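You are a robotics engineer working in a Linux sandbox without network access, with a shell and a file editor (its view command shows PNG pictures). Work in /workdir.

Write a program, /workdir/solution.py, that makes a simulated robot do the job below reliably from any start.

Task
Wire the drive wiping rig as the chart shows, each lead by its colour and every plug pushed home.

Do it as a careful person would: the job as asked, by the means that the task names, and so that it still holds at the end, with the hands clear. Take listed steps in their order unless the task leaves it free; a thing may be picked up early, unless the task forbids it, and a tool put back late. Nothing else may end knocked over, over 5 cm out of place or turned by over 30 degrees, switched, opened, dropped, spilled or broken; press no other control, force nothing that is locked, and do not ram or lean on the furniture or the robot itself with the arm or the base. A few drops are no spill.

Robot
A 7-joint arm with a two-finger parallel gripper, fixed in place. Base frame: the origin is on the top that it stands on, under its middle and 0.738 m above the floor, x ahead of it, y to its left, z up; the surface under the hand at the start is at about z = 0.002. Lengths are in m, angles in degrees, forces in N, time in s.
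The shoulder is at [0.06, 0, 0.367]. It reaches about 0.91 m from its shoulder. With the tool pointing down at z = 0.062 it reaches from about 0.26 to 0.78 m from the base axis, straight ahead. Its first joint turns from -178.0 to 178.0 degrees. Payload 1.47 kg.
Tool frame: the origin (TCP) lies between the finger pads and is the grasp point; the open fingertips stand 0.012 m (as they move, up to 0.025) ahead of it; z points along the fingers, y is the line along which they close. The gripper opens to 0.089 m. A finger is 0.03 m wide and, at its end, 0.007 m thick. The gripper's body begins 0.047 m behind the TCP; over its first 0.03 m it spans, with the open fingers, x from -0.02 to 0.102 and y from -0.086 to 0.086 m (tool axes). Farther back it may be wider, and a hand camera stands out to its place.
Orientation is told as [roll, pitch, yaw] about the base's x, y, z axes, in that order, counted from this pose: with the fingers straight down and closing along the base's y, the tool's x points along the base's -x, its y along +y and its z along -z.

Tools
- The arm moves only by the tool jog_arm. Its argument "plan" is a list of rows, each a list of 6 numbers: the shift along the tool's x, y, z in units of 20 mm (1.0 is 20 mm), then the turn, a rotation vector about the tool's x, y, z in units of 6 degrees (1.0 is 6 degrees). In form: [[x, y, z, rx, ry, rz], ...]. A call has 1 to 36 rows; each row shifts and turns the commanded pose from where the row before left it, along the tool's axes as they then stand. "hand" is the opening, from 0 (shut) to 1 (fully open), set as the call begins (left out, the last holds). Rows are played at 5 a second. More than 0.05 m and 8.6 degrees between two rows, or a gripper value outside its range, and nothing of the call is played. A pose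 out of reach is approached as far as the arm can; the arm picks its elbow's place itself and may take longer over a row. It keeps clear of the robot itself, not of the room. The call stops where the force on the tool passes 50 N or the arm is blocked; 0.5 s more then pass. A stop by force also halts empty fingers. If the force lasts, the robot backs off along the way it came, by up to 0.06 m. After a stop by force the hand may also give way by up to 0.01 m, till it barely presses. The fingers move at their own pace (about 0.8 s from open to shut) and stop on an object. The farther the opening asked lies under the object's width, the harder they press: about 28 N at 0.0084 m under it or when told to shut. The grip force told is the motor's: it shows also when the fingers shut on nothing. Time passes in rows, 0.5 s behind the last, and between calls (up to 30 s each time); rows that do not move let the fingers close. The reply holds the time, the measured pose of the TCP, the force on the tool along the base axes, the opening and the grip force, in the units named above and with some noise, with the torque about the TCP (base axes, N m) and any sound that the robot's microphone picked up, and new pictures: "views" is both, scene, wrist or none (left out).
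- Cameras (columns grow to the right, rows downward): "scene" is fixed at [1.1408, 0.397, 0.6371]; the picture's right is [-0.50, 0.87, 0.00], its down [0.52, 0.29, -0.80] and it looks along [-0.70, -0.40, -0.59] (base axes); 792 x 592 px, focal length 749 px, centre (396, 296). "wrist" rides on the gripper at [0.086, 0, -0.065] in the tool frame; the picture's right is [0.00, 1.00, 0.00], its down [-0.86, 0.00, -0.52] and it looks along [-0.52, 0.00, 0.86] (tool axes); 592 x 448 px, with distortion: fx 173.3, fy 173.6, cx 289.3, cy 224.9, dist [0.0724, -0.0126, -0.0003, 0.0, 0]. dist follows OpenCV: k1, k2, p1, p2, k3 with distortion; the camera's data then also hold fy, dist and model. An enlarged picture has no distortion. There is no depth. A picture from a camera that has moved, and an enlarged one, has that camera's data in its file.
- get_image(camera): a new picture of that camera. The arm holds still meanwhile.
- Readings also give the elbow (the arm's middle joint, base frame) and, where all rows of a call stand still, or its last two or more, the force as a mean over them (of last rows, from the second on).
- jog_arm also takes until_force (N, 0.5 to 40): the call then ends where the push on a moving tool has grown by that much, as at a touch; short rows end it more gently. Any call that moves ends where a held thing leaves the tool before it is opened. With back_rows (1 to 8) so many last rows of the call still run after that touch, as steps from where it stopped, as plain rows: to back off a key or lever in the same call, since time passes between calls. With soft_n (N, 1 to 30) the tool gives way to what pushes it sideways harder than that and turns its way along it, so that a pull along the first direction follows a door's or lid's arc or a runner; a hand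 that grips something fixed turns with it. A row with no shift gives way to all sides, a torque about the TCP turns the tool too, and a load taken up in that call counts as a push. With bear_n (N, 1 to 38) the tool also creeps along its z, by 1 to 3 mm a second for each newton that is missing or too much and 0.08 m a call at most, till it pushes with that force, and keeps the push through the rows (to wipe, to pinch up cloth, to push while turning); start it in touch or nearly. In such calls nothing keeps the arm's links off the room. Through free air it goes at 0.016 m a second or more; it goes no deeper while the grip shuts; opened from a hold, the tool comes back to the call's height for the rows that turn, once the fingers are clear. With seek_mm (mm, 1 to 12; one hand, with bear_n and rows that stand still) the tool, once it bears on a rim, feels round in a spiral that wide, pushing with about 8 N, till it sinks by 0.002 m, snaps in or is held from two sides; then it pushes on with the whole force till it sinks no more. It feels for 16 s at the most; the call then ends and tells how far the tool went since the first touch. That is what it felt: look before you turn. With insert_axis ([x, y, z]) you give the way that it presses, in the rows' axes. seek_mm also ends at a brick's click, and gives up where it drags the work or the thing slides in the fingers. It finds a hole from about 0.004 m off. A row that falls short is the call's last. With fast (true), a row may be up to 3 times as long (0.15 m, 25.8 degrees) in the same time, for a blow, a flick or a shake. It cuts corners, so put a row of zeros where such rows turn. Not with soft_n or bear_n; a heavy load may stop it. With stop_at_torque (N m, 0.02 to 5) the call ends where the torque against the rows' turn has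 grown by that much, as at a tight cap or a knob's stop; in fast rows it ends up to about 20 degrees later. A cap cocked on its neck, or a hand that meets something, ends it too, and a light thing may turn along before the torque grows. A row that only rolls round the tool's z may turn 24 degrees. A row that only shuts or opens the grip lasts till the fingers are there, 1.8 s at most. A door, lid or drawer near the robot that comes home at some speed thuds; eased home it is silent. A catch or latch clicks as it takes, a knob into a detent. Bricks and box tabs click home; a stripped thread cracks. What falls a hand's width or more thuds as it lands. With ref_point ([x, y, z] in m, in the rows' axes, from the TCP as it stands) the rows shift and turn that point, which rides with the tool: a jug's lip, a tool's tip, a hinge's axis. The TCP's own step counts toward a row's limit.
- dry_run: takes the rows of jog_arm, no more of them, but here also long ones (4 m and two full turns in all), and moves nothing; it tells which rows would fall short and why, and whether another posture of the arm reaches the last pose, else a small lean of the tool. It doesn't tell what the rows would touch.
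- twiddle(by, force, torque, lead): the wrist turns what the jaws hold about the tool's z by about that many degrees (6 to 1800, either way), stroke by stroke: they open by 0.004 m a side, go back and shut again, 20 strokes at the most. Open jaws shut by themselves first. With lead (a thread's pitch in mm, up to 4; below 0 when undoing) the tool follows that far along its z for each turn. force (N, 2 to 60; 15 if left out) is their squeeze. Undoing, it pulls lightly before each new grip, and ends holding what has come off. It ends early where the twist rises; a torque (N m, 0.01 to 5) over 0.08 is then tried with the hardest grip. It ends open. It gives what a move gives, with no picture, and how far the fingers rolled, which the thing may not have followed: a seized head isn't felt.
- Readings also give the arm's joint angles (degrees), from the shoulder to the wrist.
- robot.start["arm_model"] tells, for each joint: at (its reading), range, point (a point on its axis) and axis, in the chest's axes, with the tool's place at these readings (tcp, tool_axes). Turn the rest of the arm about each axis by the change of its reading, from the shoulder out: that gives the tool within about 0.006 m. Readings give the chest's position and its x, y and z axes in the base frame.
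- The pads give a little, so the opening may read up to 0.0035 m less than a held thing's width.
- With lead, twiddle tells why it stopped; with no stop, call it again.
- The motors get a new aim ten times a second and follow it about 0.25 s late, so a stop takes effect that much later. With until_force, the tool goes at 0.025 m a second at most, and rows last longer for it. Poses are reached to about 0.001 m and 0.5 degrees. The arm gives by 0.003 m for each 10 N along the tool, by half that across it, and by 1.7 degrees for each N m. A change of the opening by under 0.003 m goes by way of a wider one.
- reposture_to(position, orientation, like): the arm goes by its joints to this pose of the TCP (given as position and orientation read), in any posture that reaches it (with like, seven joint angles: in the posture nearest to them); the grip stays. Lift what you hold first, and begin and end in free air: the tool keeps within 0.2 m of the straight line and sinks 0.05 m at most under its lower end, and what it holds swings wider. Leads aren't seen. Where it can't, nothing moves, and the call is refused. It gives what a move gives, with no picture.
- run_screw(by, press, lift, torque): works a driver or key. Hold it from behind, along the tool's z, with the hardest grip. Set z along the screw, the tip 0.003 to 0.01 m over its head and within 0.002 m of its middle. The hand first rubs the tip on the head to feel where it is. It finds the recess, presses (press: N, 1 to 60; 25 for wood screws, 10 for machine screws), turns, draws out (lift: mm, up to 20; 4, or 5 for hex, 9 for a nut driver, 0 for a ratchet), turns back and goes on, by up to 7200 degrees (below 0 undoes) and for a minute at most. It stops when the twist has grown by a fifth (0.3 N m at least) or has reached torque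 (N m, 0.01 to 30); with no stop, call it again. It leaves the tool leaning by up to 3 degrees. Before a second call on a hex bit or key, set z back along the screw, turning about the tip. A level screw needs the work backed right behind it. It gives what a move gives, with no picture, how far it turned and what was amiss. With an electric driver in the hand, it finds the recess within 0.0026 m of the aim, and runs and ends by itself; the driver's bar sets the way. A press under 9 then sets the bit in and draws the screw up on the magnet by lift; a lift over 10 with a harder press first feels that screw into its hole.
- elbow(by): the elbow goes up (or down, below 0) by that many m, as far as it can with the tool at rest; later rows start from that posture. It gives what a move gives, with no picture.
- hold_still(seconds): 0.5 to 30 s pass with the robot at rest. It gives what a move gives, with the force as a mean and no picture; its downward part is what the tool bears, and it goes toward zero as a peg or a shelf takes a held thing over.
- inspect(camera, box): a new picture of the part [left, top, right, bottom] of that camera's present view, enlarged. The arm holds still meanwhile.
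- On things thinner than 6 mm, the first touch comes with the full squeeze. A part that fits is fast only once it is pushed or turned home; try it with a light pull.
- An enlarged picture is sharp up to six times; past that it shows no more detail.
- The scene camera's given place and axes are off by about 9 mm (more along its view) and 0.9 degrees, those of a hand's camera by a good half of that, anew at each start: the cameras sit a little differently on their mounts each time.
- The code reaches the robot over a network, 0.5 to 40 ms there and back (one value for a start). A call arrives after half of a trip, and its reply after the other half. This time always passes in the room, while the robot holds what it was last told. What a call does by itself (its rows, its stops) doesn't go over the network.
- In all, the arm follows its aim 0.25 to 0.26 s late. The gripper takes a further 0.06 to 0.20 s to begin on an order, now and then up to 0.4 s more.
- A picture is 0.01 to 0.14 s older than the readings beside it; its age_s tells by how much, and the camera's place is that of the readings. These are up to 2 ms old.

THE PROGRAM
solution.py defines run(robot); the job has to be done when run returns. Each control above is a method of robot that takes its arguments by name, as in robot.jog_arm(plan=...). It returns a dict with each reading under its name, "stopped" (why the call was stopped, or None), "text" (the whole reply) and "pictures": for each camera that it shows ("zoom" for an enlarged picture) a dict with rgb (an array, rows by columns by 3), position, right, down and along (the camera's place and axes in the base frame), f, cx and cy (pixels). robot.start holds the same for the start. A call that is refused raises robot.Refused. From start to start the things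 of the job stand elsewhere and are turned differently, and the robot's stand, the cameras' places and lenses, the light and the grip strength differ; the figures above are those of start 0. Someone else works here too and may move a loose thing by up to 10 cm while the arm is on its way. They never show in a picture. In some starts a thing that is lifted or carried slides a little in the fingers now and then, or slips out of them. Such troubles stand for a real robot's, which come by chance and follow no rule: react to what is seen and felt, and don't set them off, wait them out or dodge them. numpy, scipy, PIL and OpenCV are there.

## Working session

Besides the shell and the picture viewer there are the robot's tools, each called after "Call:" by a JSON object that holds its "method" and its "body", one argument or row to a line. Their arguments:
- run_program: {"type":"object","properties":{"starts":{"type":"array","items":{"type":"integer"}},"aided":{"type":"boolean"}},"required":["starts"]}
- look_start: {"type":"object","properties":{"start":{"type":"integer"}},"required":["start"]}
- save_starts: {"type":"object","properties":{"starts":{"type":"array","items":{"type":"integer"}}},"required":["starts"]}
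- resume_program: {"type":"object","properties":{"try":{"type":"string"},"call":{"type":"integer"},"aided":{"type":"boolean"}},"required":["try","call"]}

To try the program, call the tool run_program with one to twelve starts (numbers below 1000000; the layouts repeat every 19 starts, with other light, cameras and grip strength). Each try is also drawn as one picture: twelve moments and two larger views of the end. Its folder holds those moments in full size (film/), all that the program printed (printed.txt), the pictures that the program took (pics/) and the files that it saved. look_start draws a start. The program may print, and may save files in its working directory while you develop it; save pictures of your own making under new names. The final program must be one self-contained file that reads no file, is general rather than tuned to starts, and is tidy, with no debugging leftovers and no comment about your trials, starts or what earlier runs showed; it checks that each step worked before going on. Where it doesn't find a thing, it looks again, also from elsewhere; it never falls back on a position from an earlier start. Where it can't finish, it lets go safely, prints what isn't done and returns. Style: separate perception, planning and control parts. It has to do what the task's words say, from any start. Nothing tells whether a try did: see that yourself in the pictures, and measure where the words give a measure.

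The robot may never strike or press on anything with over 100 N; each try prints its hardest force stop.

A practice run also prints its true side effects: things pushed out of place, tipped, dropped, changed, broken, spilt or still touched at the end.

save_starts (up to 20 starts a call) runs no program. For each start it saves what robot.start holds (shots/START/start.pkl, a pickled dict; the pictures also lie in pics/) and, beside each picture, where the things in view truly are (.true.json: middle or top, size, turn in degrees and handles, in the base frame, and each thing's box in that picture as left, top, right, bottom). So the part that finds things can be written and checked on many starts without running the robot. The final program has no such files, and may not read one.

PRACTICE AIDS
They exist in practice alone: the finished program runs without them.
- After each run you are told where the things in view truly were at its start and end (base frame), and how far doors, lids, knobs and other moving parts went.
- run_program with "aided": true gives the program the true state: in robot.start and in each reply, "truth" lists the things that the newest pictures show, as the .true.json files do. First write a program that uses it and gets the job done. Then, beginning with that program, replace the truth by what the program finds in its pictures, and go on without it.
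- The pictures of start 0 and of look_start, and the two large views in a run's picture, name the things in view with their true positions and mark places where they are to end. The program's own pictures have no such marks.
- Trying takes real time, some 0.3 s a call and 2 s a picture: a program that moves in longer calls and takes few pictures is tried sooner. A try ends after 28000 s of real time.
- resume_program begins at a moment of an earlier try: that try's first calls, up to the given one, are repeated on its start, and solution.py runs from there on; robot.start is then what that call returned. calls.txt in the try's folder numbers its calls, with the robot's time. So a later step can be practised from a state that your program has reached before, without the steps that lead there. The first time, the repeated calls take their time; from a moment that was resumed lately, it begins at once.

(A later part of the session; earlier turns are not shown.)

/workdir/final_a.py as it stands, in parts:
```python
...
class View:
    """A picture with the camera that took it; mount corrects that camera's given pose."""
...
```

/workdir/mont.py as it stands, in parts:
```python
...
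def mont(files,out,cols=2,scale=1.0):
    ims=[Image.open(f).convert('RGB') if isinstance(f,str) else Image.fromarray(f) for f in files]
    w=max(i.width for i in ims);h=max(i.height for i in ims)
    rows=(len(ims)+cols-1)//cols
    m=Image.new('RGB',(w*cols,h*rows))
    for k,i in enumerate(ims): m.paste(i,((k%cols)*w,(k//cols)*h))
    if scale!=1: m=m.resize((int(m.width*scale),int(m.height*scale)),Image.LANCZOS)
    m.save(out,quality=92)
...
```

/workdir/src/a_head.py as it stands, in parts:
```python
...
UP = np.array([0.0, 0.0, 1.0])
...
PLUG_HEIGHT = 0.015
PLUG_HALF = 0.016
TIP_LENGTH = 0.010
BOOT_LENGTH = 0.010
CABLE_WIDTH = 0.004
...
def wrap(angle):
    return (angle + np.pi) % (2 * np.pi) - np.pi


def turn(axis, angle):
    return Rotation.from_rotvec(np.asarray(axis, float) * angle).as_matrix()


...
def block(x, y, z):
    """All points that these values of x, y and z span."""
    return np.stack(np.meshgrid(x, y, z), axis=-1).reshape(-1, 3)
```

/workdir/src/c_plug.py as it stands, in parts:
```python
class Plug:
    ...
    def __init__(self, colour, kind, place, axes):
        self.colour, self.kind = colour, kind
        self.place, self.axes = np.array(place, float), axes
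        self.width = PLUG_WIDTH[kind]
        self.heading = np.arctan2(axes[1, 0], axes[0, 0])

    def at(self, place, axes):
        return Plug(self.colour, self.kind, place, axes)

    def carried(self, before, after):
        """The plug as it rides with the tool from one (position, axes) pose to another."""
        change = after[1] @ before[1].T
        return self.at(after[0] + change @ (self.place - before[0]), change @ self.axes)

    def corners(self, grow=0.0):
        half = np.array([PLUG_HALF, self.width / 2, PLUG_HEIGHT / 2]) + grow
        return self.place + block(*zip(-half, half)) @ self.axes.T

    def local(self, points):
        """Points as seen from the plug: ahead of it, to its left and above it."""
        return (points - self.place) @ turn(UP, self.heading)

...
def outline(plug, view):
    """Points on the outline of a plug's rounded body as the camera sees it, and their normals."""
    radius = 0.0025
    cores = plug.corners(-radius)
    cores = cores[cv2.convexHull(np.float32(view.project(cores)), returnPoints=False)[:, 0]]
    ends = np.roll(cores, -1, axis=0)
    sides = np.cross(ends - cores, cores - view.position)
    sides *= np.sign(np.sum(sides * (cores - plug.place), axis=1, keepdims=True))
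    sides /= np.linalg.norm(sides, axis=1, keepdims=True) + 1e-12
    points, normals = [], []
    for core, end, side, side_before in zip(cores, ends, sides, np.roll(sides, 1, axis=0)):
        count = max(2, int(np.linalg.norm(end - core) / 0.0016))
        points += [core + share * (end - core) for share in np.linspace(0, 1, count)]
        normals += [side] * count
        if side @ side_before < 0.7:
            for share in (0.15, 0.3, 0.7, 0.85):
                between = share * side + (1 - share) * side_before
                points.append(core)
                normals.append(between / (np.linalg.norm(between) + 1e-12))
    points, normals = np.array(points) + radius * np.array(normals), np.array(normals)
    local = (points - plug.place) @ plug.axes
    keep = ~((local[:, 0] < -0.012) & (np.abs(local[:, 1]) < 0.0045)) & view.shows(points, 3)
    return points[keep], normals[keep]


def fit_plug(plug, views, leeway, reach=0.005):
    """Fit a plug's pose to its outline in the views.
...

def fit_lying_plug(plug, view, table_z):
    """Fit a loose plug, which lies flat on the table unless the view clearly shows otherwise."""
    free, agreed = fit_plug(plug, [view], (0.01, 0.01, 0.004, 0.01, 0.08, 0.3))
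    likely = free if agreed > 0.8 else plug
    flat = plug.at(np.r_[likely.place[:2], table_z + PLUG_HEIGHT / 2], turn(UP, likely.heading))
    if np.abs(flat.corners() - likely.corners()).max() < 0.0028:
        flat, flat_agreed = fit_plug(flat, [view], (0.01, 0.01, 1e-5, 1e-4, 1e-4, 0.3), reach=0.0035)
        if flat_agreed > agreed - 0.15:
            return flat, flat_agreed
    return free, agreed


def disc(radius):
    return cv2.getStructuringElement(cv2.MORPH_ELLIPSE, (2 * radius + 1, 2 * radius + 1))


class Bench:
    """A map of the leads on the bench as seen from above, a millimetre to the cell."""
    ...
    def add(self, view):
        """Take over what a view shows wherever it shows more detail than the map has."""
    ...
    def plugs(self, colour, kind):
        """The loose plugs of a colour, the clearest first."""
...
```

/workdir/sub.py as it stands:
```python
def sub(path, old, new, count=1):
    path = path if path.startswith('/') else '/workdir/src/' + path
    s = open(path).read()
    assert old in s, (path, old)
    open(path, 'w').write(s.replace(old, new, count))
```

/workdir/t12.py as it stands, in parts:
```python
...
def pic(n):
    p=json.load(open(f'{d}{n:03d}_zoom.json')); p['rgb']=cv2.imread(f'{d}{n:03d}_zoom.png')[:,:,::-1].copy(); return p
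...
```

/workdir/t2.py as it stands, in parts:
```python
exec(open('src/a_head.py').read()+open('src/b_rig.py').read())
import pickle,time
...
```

```bash
cd /workdir && cat src/b_rig.py; cat t12.py; cat mkresume.py src/r_resume.py src/z_dev.py
```

```text
# ======================================================================================
# Perception
# ======================================================================================
class View:
    """A picture with the camera that took it; mount corrects that camera's given pose."""

    def __init__(self, picture, mount=np.zeros(7), fingers=()):
        self.picture = picture
        self.fingers = fingers
        self.rgb = np.ascontiguousarray(picture["rgb"], dtype=np.uint8)
        axes = np.stack([picture["right"], picture["down"], picture["along"]], axis=1)
        self.position = np.asarray(picture["position"]) + axes @ mount[:3]
        self.axes = axes @ Rotation.from_rotvec(mount[3:6]).as_matrix()
        self.focal = np.array([picture["f"], picture.get("fy", picture["f"])]) * (1 + mount[6])
        self.centre = np.array([picture["cx"], picture["cy"]])
        self.dist = picture.get("dist", (0.0, 0.0))

    def project(self, points):
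        """Pixels of base-frame points; those beside or behind the camera go far off the picture."""
        local = (np.asarray(points) - self.position) @ self.axes
        flat = local[..., :2] / np.maximum(local[..., 2:], 1e-6)
        r2 = np.minimum((flat ** 2).sum(-1, keepdims=True), 5.0)
        pixels = self.centre + self.focal * flat * (1 + self.dist[0] * r2 + self.dist[1] * r2 ** 2)
        return np.clip(pixels, -1e4, 1e4)

    def shows(self, points, margin=0):
        pixels = self.project(points)
        size = np.array(self.rgb.shape[1::-1])
        return np.all((pixels >= margin) & (pixels <= size - 1 - margin), axis=-1)

    def sample(self, points):
        """The colours seen at a grid of points, black where the picture ends."""
        pixels = self.project(points).astype(np.float32)
        return cv2.remap(self.rgb, pixels[..., 0], pixels[..., 1], cv2.INTER_LINEAR)


class Rig:
    """Where the row of boxes stands, and which plugs are seated in it (by socket)."""

    def __init__(self, x, y, bearing, socket_z=SOCKET_Z):
        self.params = np.array([x, y, bearing, socket_z])
        self.origin = np.array([x, y, 0.0])
        self.along = unit(bearing)
        self.out = unit(bearing + np.pi / 2)
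        self.heading = wrap(bearing - np.pi / 2)      # the way a plug points as it goes in
        self.socket_z = socket_z
        self.table_z = socket_z - (SOCKET_Z - TABLE_Z)
        self.seated = {}

    def point(self, s, d, z):
        s, d, z = (np.asarray(v, float)[..., None] for v in (s, d, z))
        return self.origin + s * self.along + d * self.out + z * UP

    def local(self, points):
        return (np.asarray(points) - self.origin) @ np.stack([self.along, self.out, UP], axis=1)

    def corners(self, s, d, z):
        return self.point(*np.meshgrid(s, d, z)).reshape(-1, 3)

    def socket(self, index):
        return self.point(SOCKET_S[index], 0.0, self.socket_z)

    def anchors(self, colour):
        """Where a lead is plugged in."""
        return [plug.place for plug in self.seated.values() if plug.colour == colour]


def hue_masks(rgb):
    """Masks of the four strong colours in a picture."""
    hue, sat, val = cv2.split(cv2.cvtColor(np.float32(rgb) / 255, cv2.COLOR_RGB2HSV))
    lit = val > 0.12
    return {"red": lit & (sat > 0.42) & ((hue < 14) | (hue > 335)),
            "yellow": lit & (sat > 0.5) & (hue > 38) & (hue < 68),
            "green": lit & (sat > 0.3) & (hue > 90) & (hue < 165),
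            "blue": lit & (sat > 0.4) & (hue > 195) & (hue < 245)}


def find_rig(view):
    """Rough place of the row from the tops of its two docks, or None."""
    cell, half = 0.005, 1.0
    ticks = np.arange(-half, half + cell / 2, cell)
    x, y = np.meshgrid(ticks, ticks)
    grid = np.stack([x, y, np.full_like(x, BOX_TOP)], axis=-1)
    masks = hue_masks(view.sample(grid))
    middle, apart = len(ticks) // 2, round(DOCK_S / cell)
    best = (0.35, None)
    for degrees in range(-180, 180):
        warp = cv2.getRotationMatrix2D((middle, middle), degrees, 1.0)
        fits = []
        for colour, shift in (("green", -apart), ("blue", apart)):
            turned = cv2.warpAffine(np.float32(masks[colour]), warp, x.shape)
            fit = cv2.blur(turned, (21, 17)) - 0.5 * cv2.blur(turned, (31, 27))
            fits.append(np.roll(np.maximum(fit, 0), shift, axis=1))
        score = np.sqrt(fits[0] * fits[1])
        row, column = np.unravel_index(score.argmax(), score.shape)
        if score[row, column] > best[0]:
            bearing = np.radians(degrees)
            front = ticks[column] * unit(bearing) + (ticks[row] + 0.035) * unit(bearing + np.pi / 2)
            best = (score[row, column], Rig(front[0], front[1], bearing))
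    return best[1]


def darkness(rgb, scale):
    """How much darker each pixel is than the face around it (scale: pixels along the row)."""
    level = np.log(np.float32(rgb).max(axis=-1) + 8)
    return cv2.morphologyEx(level, cv2.MORPH_CLOSE, np.ones((1, scale), np.uint8)) - level


def match_row(view, rough):
    """Refine the row's place by the pattern of its ten sockets and their labels, or None."""
    s, z = np.meshgrid(np.arange(-320, 321) / 1000, np.arange(-8, 23) / 1000)
    inner = np.abs(s[0]) <= 0.24
    beside = np.abs(s[:, inner, None] - SOCKET_S)
    widths = np.array([0.0065 if kind == "data" else 0.003 for kind in SOCKET_KIND])
    holes = (beside <= widths).any(axis=-1) & (np.abs(z[:, inner]) <= 0.003)
    labels = (beside <= 0.013).any(axis=-1) & (np.abs(z[:, inner] - 0.016) <= 0.005)
    pattern = cv2.GaussianBlur(np.float32(holes + 0.7 * labels), (0, 0), 1.2)
    best = (0.3, None)
    for swing in np.radians(np.arange(-6, 6.1, 0.5)):
        for d in np.arange(-0.06, 0.061, 0.002):
            rig = Rig(*rough.point(0, d, 0)[:2], rough.params[2] + swing)
            dark = darkness(view.sample(rig.point(s, 0, SOCKET_Z + z)), 31)
            scores = cv2.matchTemplate(dark, pattern, cv2.TM_CCOEFF_NORMED)[0]
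            if scores.max() > best[0]:
                shift = s[0, scores.argmax()] - s[0, inner][0]
                best = (scores.max(), Rig(*rig.point(shift, 0, 0)[:2], rig.params[2]))
    print('row score', best[0]) #DEV
    return best[1]


def peak(scores):
    """Column and row of the maximum to a part of a pixel, or None if it lies on the border."""
    v, u = np.unravel_index(scores.argmax(), scores.shape)
    if not (0 < u < scores.shape[1] - 1 and 0 < v < scores.shape[0] - 1):
        return None
    return np.array([at + (c - a) / (2 * (2 * b - a - c) + 1e-9)
                     for at, (a, b, c) in ((u, scores[v, u - 1:u + 2]), (v, scores[v - 1:v + 2, u]))])


def spot_socket(view, rig, index, reach):
    """The pixel of an empty socket's middle, sought this far round its expected place, or None."""
    cell = 0.00015
    pad = round(reach / cell)
    s, z = np.meshgrid(np.arange(-62 - pad, 63 + pad) * cell, np.arange(-40 - pad, 41 + pad) * cell)
    patch = rig.point(SOCKET_S[index] + s, 0, rig.socket_z + z)
    if not view.shows(patch[pad:-pad, pad:-pad]).all():
        return None
    if SOCKET_KIND[index] == "power":
        outside = np.hypot(s, z) - 0.0034
    else:
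        outside = np.maximum(np.abs(s) - 0.0066, np.abs(z) - 0.0029)
    rim = (np.tanh(outside / 0.0003) * np.exp(-(outside / 0.0012) ** 2))[pad:-pad, pad:-pad]
    rim = np.where(rim > 0, rim / rim[rim > 0].sum(), rim / -rim[rim < 0].sum())
    grey = np.float32(view.sample(patch)).mean(axis=-1)
    scores = cv2.matchTemplate(grey / (np.median(grey) + 1), np.float32(rim), cv2.TM_CCORR)
    found = peak(scores)
    if found is None or scores.max() < 0.2:
        return None
    ds, dz = (found - pad) * cell
    return view.project(rig.point(SOCKET_S[index] + ds, 0, rig.socket_z + dz))


def adjust(sightings, rig, mount):
    """Fit the row's place and the hand camera's mount to (picture, socket, pixel) sightings."""
    leeway = np.array([0.005, 0.005, 0.008, 0.01, 0.01, 0.01, 0.01])

    def errors(x):
        trial = Rig(*x[:4])
        misses = [(View(picture, x[4:]).project(trial.socket(index)) - pixel) / 0.3
                  for picture, index, pixel in sightings]
        return np.concatenate(misses + [x[4:] / leeway, [(x[3] - SOCKET_Z) / 0.0005]])

    fit = least_squares(errors, np.r_[rig.params, mount], loss="soft_l1", f_scale=2.0, x_scale=0.001)
    return Rig(*fit.x[:4]), fit.x[4:], 0.3 * np.median(np.abs(fit.fun))


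def block_corners(mask):
    """Corners of the largest solid block in a mask, clockwise from the top left, or None."""
    solid = cv2.morphologyEx(np.uint8(mask), cv2.MORPH_CLOSE, np.ones((13, 13), np.uint8))
    solid = cv2.morphologyEx(np.uint8(ndimage.binary_fill_holes(solid)), cv2.MORPH_OPEN,
                             np.ones((41, 41), np.uint8))
    labels, count = ndimage.label(solid)
    if not count:
        return None
    pixels = np.argwhere(labels == np.bincount(labels[labels > 0]).argmax())[:, ::-1]
    return np.array([pixels[(pixels @ way).argmax()] for way in ((-1, -1), (1, -1), (1, 1), (-1, 1))])


def read_chart(view, rig):
    """The colour that the chart gives each socket, or None if it can't be read for sure."""
    s, rise = np.meshgrid(np.arange(400, -400, -1) / 1000, np.arange(360, 100, -1) / 1000)
    flat = view.sample(rig.point(s, -0.16 - 0.47 * rise, 0.88 * rise))
    masks = hue_masks(flat)
    blocks = [block_corners(masks[colour]) for colour in ("green", "blue")]
    if any(block is None for block in blocks):
        return None
    # The chart draws the row to scale; here in its own millimetres, down from the blocks' foot.
    drawn = [(x + dx, y) for x in (-193, 112) for dx, y in ((0, -87), (81, -87), (81, 0), (0, 0))]
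    warp, _ = cv2.findHomography(np.float32(drawn), np.float32(np.vstack(blocks)))
    if warp is None:
        return None

    def colours(places):
        pixels = cv2.perspectiveTransform(np.float32([places]), warp)
        return np.float32(cv2.remap(cv2.medianBlur(flat, 5), pixels[..., 0], pixels[..., 1], cv2.INTER_LINEAR))

    paper = np.median(colours([(x, 16) for x in (-110, 0, 110, -153, 153)])[0], axis=0)
    dots = colours([(-772 * place, -14) for place in SOCKET_S]) / np.maximum(paper, 1) * 200
    found = hue_masks(dots)
    found["white"] = dots.min(axis=-1) > 160
    names = [[colour for colour, mask in found.items() if mask[0, i]] for i in range(len(SOCKET_S))]
    if any(len(name) != 1 for name in names):
        return None
    chart = [name[0] for name in names]
    for colour in set(chart):
        kinds = [kind for kind, name in zip(SOCKET_KIND, chart) if name == colour]
        if len(kinds) != 2 or kinds[0] != kinds[1]:
            return None
    return chart


from off import *
import json
d='/workdir/runs/016_start190320/pics/'
def pic(n):
    p=json.load(open(f'{d}{n:03d}_zoom.json')); p['rgb']=cv2.imread(f'{d}{n:03d}_zoom.png')[:,:,::-1].copy(); return p
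if not os.path.exists('cal190320.pkl'):
    rig=match_row(View(pic(7)),Rig(0.527,-0.112,0)); mount=np.zeros(7); S=[]
    for n,reach in ((7,.005),(10,.008),(12,.008),(14,.008),(17,.008),(19,.008),(21,.004)):
        v=View(pic(n),mount); P=[(i,spot_socket(v,rig,i,reach)) for i in range(10)]
        S+=[(v.picture,i,p) for i,p in P if p is not None]; rig,mount,miss=adjust(S,rig,mount); print(n,len(S),miss)
    pickle.dump((rig.params,mount),open('cal190320.pkl','wb'))
rp,mount=pickle.load(open('cal190320.pkl','rb')); rig=Rig(*rp)
def fit3(plug,view):
    out=[]
    for roll in (0,30,60,90,-60,-30):
        for pitch in (0,15):
            axes=turn(UP,plug.heading)@turn([0,1,0],np.radians(pitch))@turn([1,0,0],np.radians(roll))
            p=plug.at(plug.place,axes); lift=rig.table_z+0.0025-p.corners(-0.0025)[:,2].min()
            sight=view.position-p.place
            p=p.at(p.place+sight/sight[2]*lift,axes)
            q,a=fit_plug(p,[view],(0.01,0.01,0.002,0.2,0.12,0.3)); out.append((a,roll,pitch,q))
    return out
if __name__=='__main__':
  ims=[]
  for n in (250,266,273,295,307,324,335):
    v=View(pic(n),mount); b=Bench(rig); b.add(v)
    for p in b.plugs('blue','data'):
        q,a=fit_lying_plug(p,v,rig.table_z); o=sorted(fit3(p,v),key=lambda x:-x[0])
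        print(n,round(p.score,2),'old',round(a,2),[(round(a,2),r,pi,(rig.local(q.place)*1000).round().tolist(),Rotation.from_matrix(q.axes).as_euler('xyz',degrees=True).round().tolist()) for a,r,pi,q in o[:3]])
        im=v.rgb.copy()
        for x in v.project(outline(o[0][3],v)[0]): cv2.circle(im,tuple(np.int32(x)),1,(255,0,255),-1)
        c=np.int32(v.project(p.place)); ims.append(im[max(c[1]-100,0):c[1]+100,c[0]-80:c[0]+80])
  mont(ims,'v/m.jpg',7,1.3)
import sys,pickle,re,subprocess
run,call=sys.argv[1],int(sys.argv[2]); body=sys.argv[3] if len(sys.argv)>3 else 'job.wire_all()'
N=pickle.load(open(f'runs/{run}/log.pkl','rb'))['notes']
seated=[];n=0;idx=None
for l in open(f'runs/{run}/out.txt'):
    m=re.match(r'  #(\d+)',l)
    if m: n=int(m.group(1))
    if n>call: break
    if l.startswith('STEP'): idx=int(l.split()[2])
    if m and 'snap' in l: seated.append(idx)
open('src/r_resume.py','w').write(f'''
def run(robot):
    robot.start = robot.jog_arm(plan=[[0]*6], views='wrist')
    job = Job(robot); arm = job.arm
    rig = job.rig = Rig(*{N['rig'].tolist()})
    arm.mount = np.array({N['mount'].tolist()}); arm.camera_place = np.array({N['camera_place'].tolist()})
    arm.shut = robot.start['gripper_force'] > 5
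    NOTES.update(rig=job.rig.params, mount=job.arm.mount, camera_place=job.arm.camera_place)
    job.chart = ['white','blue','white','yellow','red','red','blue','green','green','yellow']
    for i in {sorted(set(seated))}: rig.seated[i] = seat(rig, i, job.chart[i])
    {body}
    print('All ten' if not job.empty_sockets() else 'Not done', job.empty_sockets())
    job.finish()
''')
print(sorted(set(seated))); subprocess.run(['./build.sh','dev','src/r_resume.py'])

def run(robot):
    robot.start = robot.jog_arm(plan=[[0]*6], views='wrist')
    job = Job(robot); arm = job.arm
    rig = job.rig = Rig(*[0.29336194127940884, -0.38156894485236026, -0.7839404154865499, 0.03809079363372807])
    arm.mount = np.array([0.0024753271139985053, 0.003548991484305069, 0.001321749921726441, -0.015697215749424474, 0.003794899458654083, 0.004255835198194782, -0.0020087516650297414]); arm.camera_place = np.array([0.08529999999999999, -0.0006999999999999992, -0.06330000000000002])
    arm.shut = robot.start['gripper_force'] > 5
    NOTES.update(rig=job.rig.params, mount=job.arm.mount, camera_place=job.arm.camera_place)
    job.chart = ['white','blue','white','yellow','red','red','blue','green','green','yellow']
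    for i in [1, 3, 4, 5, 6, 7, 8, 9]: rig.seated[i] = seat(rig, i, job.chart[i])
    job.wire_all()
    print('All ten' if not job.empty_sockets() else 'Not done', job.empty_sockets())
    job.finish()


class _Spy:
    def __init__(s, robot):
        import sys, time
        sys.stdout = open('out.txt', 'w', buffering=1)
        s._r = robot; s.start = robot.start; s.Refused = robot.Refused; s.log = []; s.t0 = time.time(); s.n = 0; s.truth = robot.start.get('truth')
        globals()['SPY'] = s
    def __getattr__(s, name):
        import time, inspect
        def call(**kw):
            s.n += 1
            who = '/'.join([f.function for f in inspect.stack(0)[1:5] if f.function not in ('move', 'look', 'run', '_run', 'shift')][:2])
            r = getattr(s._r, name)(**kw)
            if r.get('pictures') and 'truth' in r: s.truth = r['truth']
            s.log.append(dict(n=s.n, who=who, name=name, kw=kw, r=dict(r, pictures={k: {a: b for a, b in v.items() if a != 'rgb'} for k, v in (r.get('pictures') or {}).items()})))
            for k, v in (r.get('pictures') or {}).items():
                s.log[-1]['r']['pictures'][k]['png'] = cv2.imencode('.png', np.ascontiguousarray(v['rgb']))[1]
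            if 'position' in r:
                ex = {k: (v[:70] if isinstance(v, str) else v) for k, v in r.items() if v is not None and not k.startswith('stopped in') and k not in ('text', 'pictures', 'truth', 't', 'position', 'orientation', 'contact_force', 'moment', 'finger_gap', 'gripper_force', 'joint angles', 'elbow', 'chest position', 'chest axes', "joints allow a turn about the tool's z of", 'mean force')}
                print(f"  #{s.n} {who} t{r['t']:.0f} p{np.round(np.array(r['position'])*1000,1)} o{r['orientation']} F{np.round(r.get('mean force', r['contact_force']),1)} g{r['finger_gap']*1000:.1f} j{r['joint angles'][2]:.0f},{r['joint angles'][6]:.0f}", ex or '')
            else:
                print(f"  #{s.n} {who} {name}", r['text'][:150] if name == 'dry_run' else '')
            return r
        return call


def dev_plug(tag, p, a):
    msg = f'{tag} {p.colour} {(p.place*1000).round(1)} h{np.degrees(p.heading):.0f} pitch{np.degrees(np.arcsin(p.axes[2,0])):.1f} a{a:.2f}'
    T = [t for t in (SPY.truth or []) if t['name'] == p.colour + ' lead plug']
    if T and tag != 'pushed':
        c = p.place + p.axes[:, 0] * (0.005 if p.kind == 'power' else 0.0045)
        t = min(T, key=lambda t: np.linalg.norm(t['centre'] - c))
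        msg += f" | err {((c - t['centre']) @ turn(UP, p.heading) * 1000).round(1)} h{t['yaw'] + 90} tilt{t['tilt']}"
    print(msg)
PAINT = dict(red=(255,0,0), yellow=(255,220,0), green=(0,200,0), blue=(40,90,255), white=(255,255,255))
def dev_bench(b, choice):
    im = np.zeros(b.detail.shape + (3,), np.uint8); im[b.detail > 0] = 70
    for c, m in b.masks.items(): im[m] = PAINT[c]
    for p in list(b.rig.seated.values()) + ([choice[0]] if choice else []):
        r0, c0 = b.cells(p.place); r1, c1 = b.cells(p.place + 0.035 * p.axes[:, 0]); cv2.arrowedLine(im, (int(c0), int(r0)), (int(c1), int(r1)), (255, 0, 255), 2, tipLength=.2)
    im = im[:540][::-1, :, ::-1].copy(); cv2.putText(im, str(SPY.n), (400, 500), 0, 1.5, (255, 255, 255), 2)
    cv2.imwrite(f'map_{SPY.n:03d}.png', im)
    if choice: print('STEP', choice[0].colour, choice[1], (b.rig.local(choice[0].place) * 1000).round(), 'phi', np.degrees(wrap(choice[0].heading - b.rig.heading)).round())
_run = run
NOTES = {}
def run(robot):
    import pickle, time, sys, traceback
    out = sys.stdout
    spy = _Spy(robot)
    try:
        _run(spy)
    except BaseException:
        traceback.print_exc(file=sys.stdout); raise
    finally:
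        print('real time', round(time.time() - spy.t0))
        pickle.dump(dict(log=spy.log, notes=NOTES), open('log.pkl', 'wb'))
```

```bash
cd /workdir && cat pics.py mont.py off.py sub.py line.py stats.py t13.py; cat runs/016_start190320/printed.txt; sed -n 215,262p runs/016_start190320/calls.txt | cut -c1-150
```

```text
from off import *
ims=[]
for a in sys.argv[3:]:
    r,ns=a.split(':'); D=load(r)
    ims+=[view_of(D,int(n),np.zeros(7)).rgb for n in ns.split(',')]
mont(ims,'v/m.jpg',int(sys.argv[1]),float(sys.argv[2]))
import sys
from PIL import Image
def mont(files,out,cols=2,scale=1.0):
    ims=[Image.open(f).convert('RGB') if isinstance(f,str) else Image.fromarray(f) for f in files]
    w=max(i.width for i in ims);h=max(i.height for i in ims)
    rows=(len(ims)+cols-1)//cols
    m=Image.new('RGB',(w*cols,h*rows))
    for k,i in enumerate(ims): m.paste(i,((k%cols)*w,(k//cols)*h))
    if scale!=1: m=m.resize((int(m.width*scale),int(m.height*scale)),Image.LANCZOS)
    m.save(out,quality=92)
if __name__=='__main__':
    mont(sys.argv[4:],sys.argv[1],int(sys.argv[2]),float(sys.argv[3]))
import pickle,glob,sys,time,os
from mont import mont
for f in sorted(glob.glob('/workdir/src/[a-e]_*.py')): exec(open(f).read())
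def load(run):
    D=pickle.load(open(f'/workdir/runs/{run}/log.pkl','rb'))
    D['by']={e['n']:e for e in D['log']}
    return D
def view_of(D,n,mount=None):
    p=dict(list(D['by'][n]['r']['pictures'].values())[0]); p['rgb']=cv2.imdecode(p['png'],1)
    return View(p,D['notes']['mount'] if mount is None else mount)
KIND=dict(red='power',yellow='power',white='power',green='data',blue='data')
PAINT=dict(red=(255,0,0),yellow=(255,220,0),green=(0,200,0),blue=(40,90,255),white=(255,255,255))
def paint(b,plugs=()):
    im=np.zeros(b.detail.shape+(3,),np.uint8); im[b.detail>0]=70
    for c,m in b.masks.items(): im[m]=PAINT[c]
    for p in plugs:
        r0,c0=b.cells(p.place); r1,c1=b.cells(p.place+0.035*p.axes[:,0]); cv2.arrowedLine(im,(int(c0),int(r0)),(int(c1),int(r1)),(255,0,255),1,tipLength=.2)
    return im[::-1].copy()
def sub(path, old, new, count=1):
    path = path if path.startswith('/') else '/workdir/src/' + path
    s = open(path).read()
    assert old in s, (path, old)
    open(path, 'w').write(s.replace(old, new, count))
import sys,re,glob
for r in sys.argv[1:]:
  for d in sorted(glob.glob(f'/workdir/runs/{r}*'),key=lambda d:int(d.split('start')[1])):
    out=[]; n=0
    for l in open(d+'/out.txt'):
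        l=l.rstrip()
        m=re.match(r'  #(\d+)',l)
        if m:
            n=m.group(1)
            if 'pop' in l: out.append(f'POP#{n}')
            if 'take_posture' in l and int(n)>4: out.append('repost')
            if "'stopped'" in l and not re.search('it sank|force on the tool changed',l): out.append(f'[#{n} '+l.split("'stopped': 'stopped in row")[-1][3:60]+']')
            if 'out of reach' in l: out.append(f'[#{n} OOR]')
            if 'thud' in l: out.append(f'THUD#{n}')
        elif l.startswith('STEP'): w=l.split(); out.append(f'| {w[1][0]}{w[2]}#{n}')
        elif l.startswith('sweep'): out.append('sweep')
        elif l.startswith('tow'): out.append('tow')
        elif l.startswith('grip False'): out.append('makeshift'+l[10:])
        elif re.match(r'Setback|NO SNAP|UNFIT|The |Not done|All ten|REFUSED|Trace|real|\w+Error',l): out.append('{'+l[:90]+'}')
    print(d.split('/')[-1],' '.join(out))
import sys,re,glob,numpy as np
E={}
for r in sys.argv[1:]:
  for d in sorted(glob.glob(f'/workdir/runs/{r}*')):
    n=0
    for l in open(d+'/out.txt'):
        m=re.match(r'  #(\d+)',l)
        if m: n=m.group(1)
        m=re.match(r'(sight|expected|held|seat) .* a([-\d.]+)(?: \| err \[(.*)\] h\S+ tilt(\d+))?',l)
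        if m:
            e=np.array(m.group(3).split(),float) if m.group(3) else np.zeros(3); a=float(m.group(2)); k=m.group(1)
            pr=float(l.split()[3]) if k=='seat' else 0
            E.setdefault(k,[]).append([*e,a,pr])
            if np.abs(e).max()>2.2 or (k!='expected' and a<0.65) or abs(pr)>1.5: print(d.split('/')[-1],n,re.sub(r'\[[^]]*\] h','h',l.strip(),count=1))
for k,v in E.items():
    v=np.array(v); print(k,len(v),'med',np.median(v,0).round(2),'sd',v.std(0).round(2))
from t12 import *
chart=['white','blue','white','yellow','red','red','blue','green','green','yellow']
for i in range(10):
    if i!=1: rig.seated[i]=seat(rig,i,chart[i])
b=Bench(rig)
for n in (246,248,250): b.add(View(pic(n),mount))
p,a=fit_lying_plug(b.plugs('blue','data')[0],View(pic(250),mount),rig.table_z)
ar=Surroundings(b,p)
def desc(g):
    e=Rotation.from_matrix(turn(UP,-p.heading)@g.axes@TOOL_DOWN).as_euler('xyz',degrees=True)
    return e.round(),(p.local(g.fingertips)*1000).round(1),round(g.gap*1000),g.true
print(desc(plan_plug_grip(rig,p)),desc(plan_plug_grip(rig,p,ar)))
g=plan_plug_grip(rig,p,ar); r=plan_lay_down(b,p,g); print(rig.local(p.place),rig.local(r.fingertips))
g=body_grip(p,rig.table_z)
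for h in (0,0.04):
    pts=hand_points(g.gap); L=rig.local(g.position+h*UP+pts@g.axes.T); s=SOCKET_S[2]
    m=np.all((L>np.array([s-0.009,0,0])-0.003)&(L<np.array([s+0.009,0.05,rig.socket_z+0.0075])+0.003),axis=1); print(h,'plug',(pts[m]*1000).round()[:3],(L[m]*1000).round()[:3])
    m=np.all((L>np.array([-ROW_HALF,-BOX_DEPTH,0])-0.003)&(L<np.array([ROW_HALF,0,BOX_TOP])+0.003),axis=1); print(h,'box',(pts[m]*1000).round()[:3])
print(can_reach(rig,g), np.degrees(wrist_angle(g.position,heading_of(g.axes))))
Setback: the blue plug is not where it was seen.
Setback: the blue plug is not where it was seen.
Setback: the blue plug has moved.
Setback: the blue plug has moved.
Setback: something lies under the fingers beside the blue plug.
Setback: the blue cable is caught or has slipped.
Not done: socket 2 from the blue dock's end lacks its blue plug.
215 360.8 s inspect
216 362.6 s jog_arm
217 362.7 s inspect
218 363.6 s jog_arm
219 365.3 s jog_arm
220 366.9 s jog_arm
221 373.5 s jog_arm
222 375.3 s jog_arm
223 376.4 s jog_arm
224 377.6 s jog_arm
225 379.5 s jog_arm
226 379.5 s inspect
227 382.6 s jog_arm
228 382.6 s inspect
229 385.9 s jog_arm
230 385.9 s inspect
231 388.0 s jog_arm
232 388.0 s inspect
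233 391.2 s jog_arm
234 391.2 s inspect
235 394.5 s jog_arm
236 394.5 s inspect
237 396.7 s jog_arm
238 396.7 s inspect
239 399.8 s jog_arm
240 399.8 s inspect
241 403.1 s jog_arm
242 403.1 s inspect
243 404.7 s jog_arm
244 406.4 s jog_arm
245 408.4 s jog_arm
246 409.9 s jog_arm
247 410.6 s jog_arm
248 418.4 s jog_arm
249 419.3 s jog_arm
250 420.6 s jog_arm
251 421.7 s jog_arm
252 423.7 s jog_arm
253 423.7 s inspect
254 426.9 s jog_arm
255 426.9 s inspect
256 429.8 s jog_arm
257 429.8 s inspect
258 431.8 s jog_arm
259 435.7 s jog_arm
260 437.0 s jog_arm
261 437.0 s inspect
262 438.1 s jog_arm
```

```bash
cd /workdir && python3 t12.py 2>&1 | cut -c1-260; cat src/r_drop.py
```

```text
250 1.27 old 1.0 [(np.float64(1.0), 0, 0, [-146.0, 58.0, 9.0], [0.0, -1.0, -140.0]), (np.float64(1.0), 0, 15, [-145.0, 58.0, 10.0], [0.0, 6.0, -140.0]), (np.float64(1.0), 30, 0, [-145.0, 58.0, 10.0], [4.0, 0.0, -140.0])]
266 1.16 old 0.45 [(np.float64(0.96), 60, 0, [-141.0, 75.0, 11.0], [37.0, -3.0, -94.0]), (np.float64(0.96), 60, 15, [-141.0, 76.0, 11.0], [37.0, -3.0, -95.0]), (np.float64(0.92), 30, 0, [-141.0, 75.0, 11.0], [35.0, -3.0, -94.0])]
273 1.17 old 0.45 [(np.float64(0.96), 60, 15, [-141.0, 76.0, 11.0], [38.0, -3.0, -95.0]), (np.float64(0.94), 60, 0, [-141.0, 76.0, 11.0], [37.0, -3.0, -94.0]), (np.float64(0.92), 30, 0, [-141.0, 76.0, 11.0], [35.0, -3.0, -94.0])]
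295 0.99 old 0.94 [(np.float64(0.94), 0, 0, [-43.0, 73.0, 8.0], [2.0, 13.0, -74.0]), (np.float64(0.94), 30, 15, [-43.0, 76.0, 13.0], [0.0, 19.0, -76.0]), (np.float64(0.94), -30, 15, [-43.0, 76.0, 13.0], [-1.0, 19.0, -76.0])]
307 1.07 old 0.66 [(np.float64(0.88), 60, 0, [-73.0, 94.0, 8.0], [80.0, 11.0, -76.0]), (np.float64(0.87), -60, 15, [-72.0, 96.0, 13.0], [-90.0, 22.0, -76.0]), (np.float64(0.87), 90, 0, [-72.0, 95.0, 12.0], [86.0, 23.0, -76.0])]
324 1.0 old 0.58 [(np.float64(0.93), 60, 0, [-45.0, 107.0, 7.0], [29.0, -4.0, -99.0]), (np.float64(0.89), 30, 0, [-44.0, 108.0, 9.0], [21.0, -0.0, -99.0]), (np.float64(0.88), 30, 15, [-44.0, 109.0, 12.0], [18.0, 6.0, -100.0])]
335 1.07 old 0.45 [(np.float64(0.95), 60, 0, [-48.0, 116.0, 10.0], [30.0, -1.0, -87.0]), (np.float64(0.94), 60, 15, [-48.0, 116.0, 10.0], [33.0, -2.0, -87.0]), (np.float64(0.89), 0, 15, [-47.0, 117.0, 12.0], [21.0, 3.0, -87.0])]

_carry = Job.carry
def _dropping_carry(self, goal, colour):
    if not hasattr(self, 'rng'):
        self.rng = np.random.default_rng(int(abs(self.arm.mount[0]) * 1e9)); self.drops = 0
    if self.drops < 4 and self.rng.random() < 0.2:
        self.drops += 1
        share = self.rng.uniform(0.2, 1.0)
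        a = self.arm.aim
        mid = (a[0] + share * (goal[0] - a[0]), a[1] @ turn(Rotation.from_matrix(a[1].T @ goal[1]).as_rotvec(), share))
        if goal[0][2] > 0.08: mid[0][2] = goal[0][2]
        _carry(self, mid, colour)
        print('The DROP', (self.rig.local(self.arm.position) * 1000).round())
        self.arm.move(rest=2, gap=0.026)
        self.arm.move(rest=2, gap=0.0)
        raise Setback('dropped')
    _carry(self, goal, colour)
Job.carry = _dropping_carry
```

```bash
cd /workdir && cp -r src src_a && cat > e1.py <<'EOF'
from sub import sub
sub('a_head.py', "PLUG_HALF = 0.016\n", "PLUG_HALF = 0.016\nPLUG_ROUNDING = 0.0025\n")
sub('c_plug.py', """        self.heading = np.arctan2(axes[1, 0], axes[0, 0])

""", """        self.heading = np.arctan2(axes[1, 0], axes[0, 0])
        alike = 4 if kind == "power" else 2
        self.roll = wrap(alike * np.arctan2(axes[2, 1], axes[2, 2])) / alike

    @property
    def breadth(self):
        \"\"\"How wide the body is from above, rolled as it is.\"\"\"
        return np.ptp(self.local(self.corners(-PLUG_ROUNDING))[:, 1]) + 2 * PLUG_ROUNDING

""")
sub('c_plug.py', """    radius = 0.0025
    cores = plug.corners(-radius)
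""", """    cores = plug.corners(-PLUG_ROUNDING)
""")
sub('c_plug.py', "np.array(points) + radius * np.array(normals)", "np.array(points) + PLUG_ROUNDING * np.array(normals)")
s=open('src/c_plug.py').read()
a=s.index('def fit_lying_plug'); b=s.index('def disc(')
s=s[:a]+'''def fit_flat_plug(plug, view, table_z):
    """Fit a loose plug as lying flat on the table, or with one end raised if the view clearly shows that."""
    free, agreed = fit_plug(plug, [view], (0.01, 0.01, 0.004, 0.01, 0.08, 0.3))
    likely = free if agreed > 0.8 else plug
    flat = plug.at(np.r_[likely.place[:2], table_z + PLUG_HEIGHT / 2], turn(UP, likely.heading))
    if np.abs(flat.corners() - likely.corners()).max() < 0.0028:
        flat, flat_agreed = fit_plug(flat, [view], (0.01, 0.01, 1e-5, 1e-4, 1e-4, 0.3), reach=0.0035)
        if flat_agreed > agreed - 0.15:
            return flat, flat_agreed
    return free, agreed


def fit_rolled_plug(plug, view, table_z):
    """Fit a loose plug that its cable holds up on an edge or on its side."""
    fits, sight = [], view.position - plug.place
    for roll, pitch, _ in np.radians(block((-60, -30, 0, 30, 60, 90), (0, 15), (0,))):
        guess = plug.at(plug.place, Rotation.from_euler("xyz", (roll, pitch, plug.heading)).as_matrix())
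        lift = table_z + PLUG_ROUNDING - guess.corners(-PLUG_ROUNDING)[:, 2].min()
        guess = guess.at(guess.place + lift * sight / sight[2], guess.axes)
        fits.append(fit_plug(guess, [view], (0.01, 0.01, 0.002, 0.2, 0.12, 0.3)))
    return max(fits, key=lambda fit: fit[1])


def fit_lying_plug(plug, view, table_z):
    """Fit a loose plug, however it lies. Returns it and the share of its outline that is seen."""
    fitted, agreed = fit_flat_plug(plug, view, table_z)
    if agreed < 0.85:
        rolled, rolled_agreed = fit_rolled_plug(plug, view, table_z)
        if rolled_agreed > max(0.75, agreed + 0.15):
            return rolled, rolled_agreed
    return fitted, agreed


'''+s[b:]
open('src/c_plug.py','w').write(s)
EOF
python3 e1.py; cat > t14.py <<'EOF'
from t12 import *
ims=[]
for n in sorted(int(os.path.basename(f)[:3]) for f in glob.glob(d+'*_zoom.png')):
    if n<250: continue
    v=View(pic(n),mount)
    if v.position[2]>0.22: continue
    b=Bench(rig); b.add(v)
    for p in b.plugs('blue','data')[:1]:
        t=time.time(); q,a=fit_lying_plug(p,v,rig.table_z)
        print(n,round(v.position[2],3),round(a,2),(rig.local(q.place)*1000).round(1),Rotation.from_matrix(q.axes).as_euler('xyz',degrees=True).round(),'roll',round(np.degrees(q.roll)),'b',round(q.breadth*1000,1),'low',round((q.corners(-0.0025)[:,2].min()-0.0025-rig.table_z)*1000,1),round(time.time()-t,2))
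EOF
python3 t14.py
```

```text
250 0.156 1.0 [-146.2   57.5    7.7] [   0.   -0. -140.] roll 0 b 18.0 low 0.0 0.04
252 0.098 1.0 [-146.2   57.2    7.7] [   0.   -0. -140.] roll 0 b 18.0 low 0.0 0.02
266 0.158 0.96 [-141.2   75.5   10.7] [ 37.  -3. -94.] roll 37 b 21.4 low -0.7 0.16
273 0.158 0.96 [-141.3   75.8   10.9] [ 38.  -3. -95.] roll 38 b 21.4 low -0.3 0.12
295 0.159 0.94 [-42.5  73.3   7.8] [  1.  12. -74.] roll 1 b 18.1 low -2.7 0.01
299 0.102 1.0 [-75.5  86.5  10.4] [  0.  11. -95.] roll 0 b 18.0 low 0.2 0.01
307 0.158 0.88 [-72.6  93.8   7.5] [ 80.  11. -76.] roll 80 b 17.2 low -5.0 0.1
324 0.159 0.93 [-44.7 106.6   7.2] [ 29.  -4. -99.] roll 29 b 21.2 low -3.8 0.1
328 0.097 0.59 [-38.2 105.7   7.7] [-0. -0. 85.] roll 0 b 18.0 low 0.0 0.1
335 0.159 0.95 [-47.5 116.   10. ] [ 30.  -1. -87.] roll 30 b 21.3 low -0.7 0.1
340 0.098 0.82 [-41.6 114.1   7. ] [-75.  12. -86.] roll -75 b 17.9 low -5.9 0.1
```

```bash
cd /workdir && cat > t15.py <<'EOF'
from t12 import *
mont([pic(n)['rgb'] for n in (266,307,324,328,335,340)],'v/m.jpg',3,0.8)
EOF
python3 t15.py
```

```text
(no output)
```

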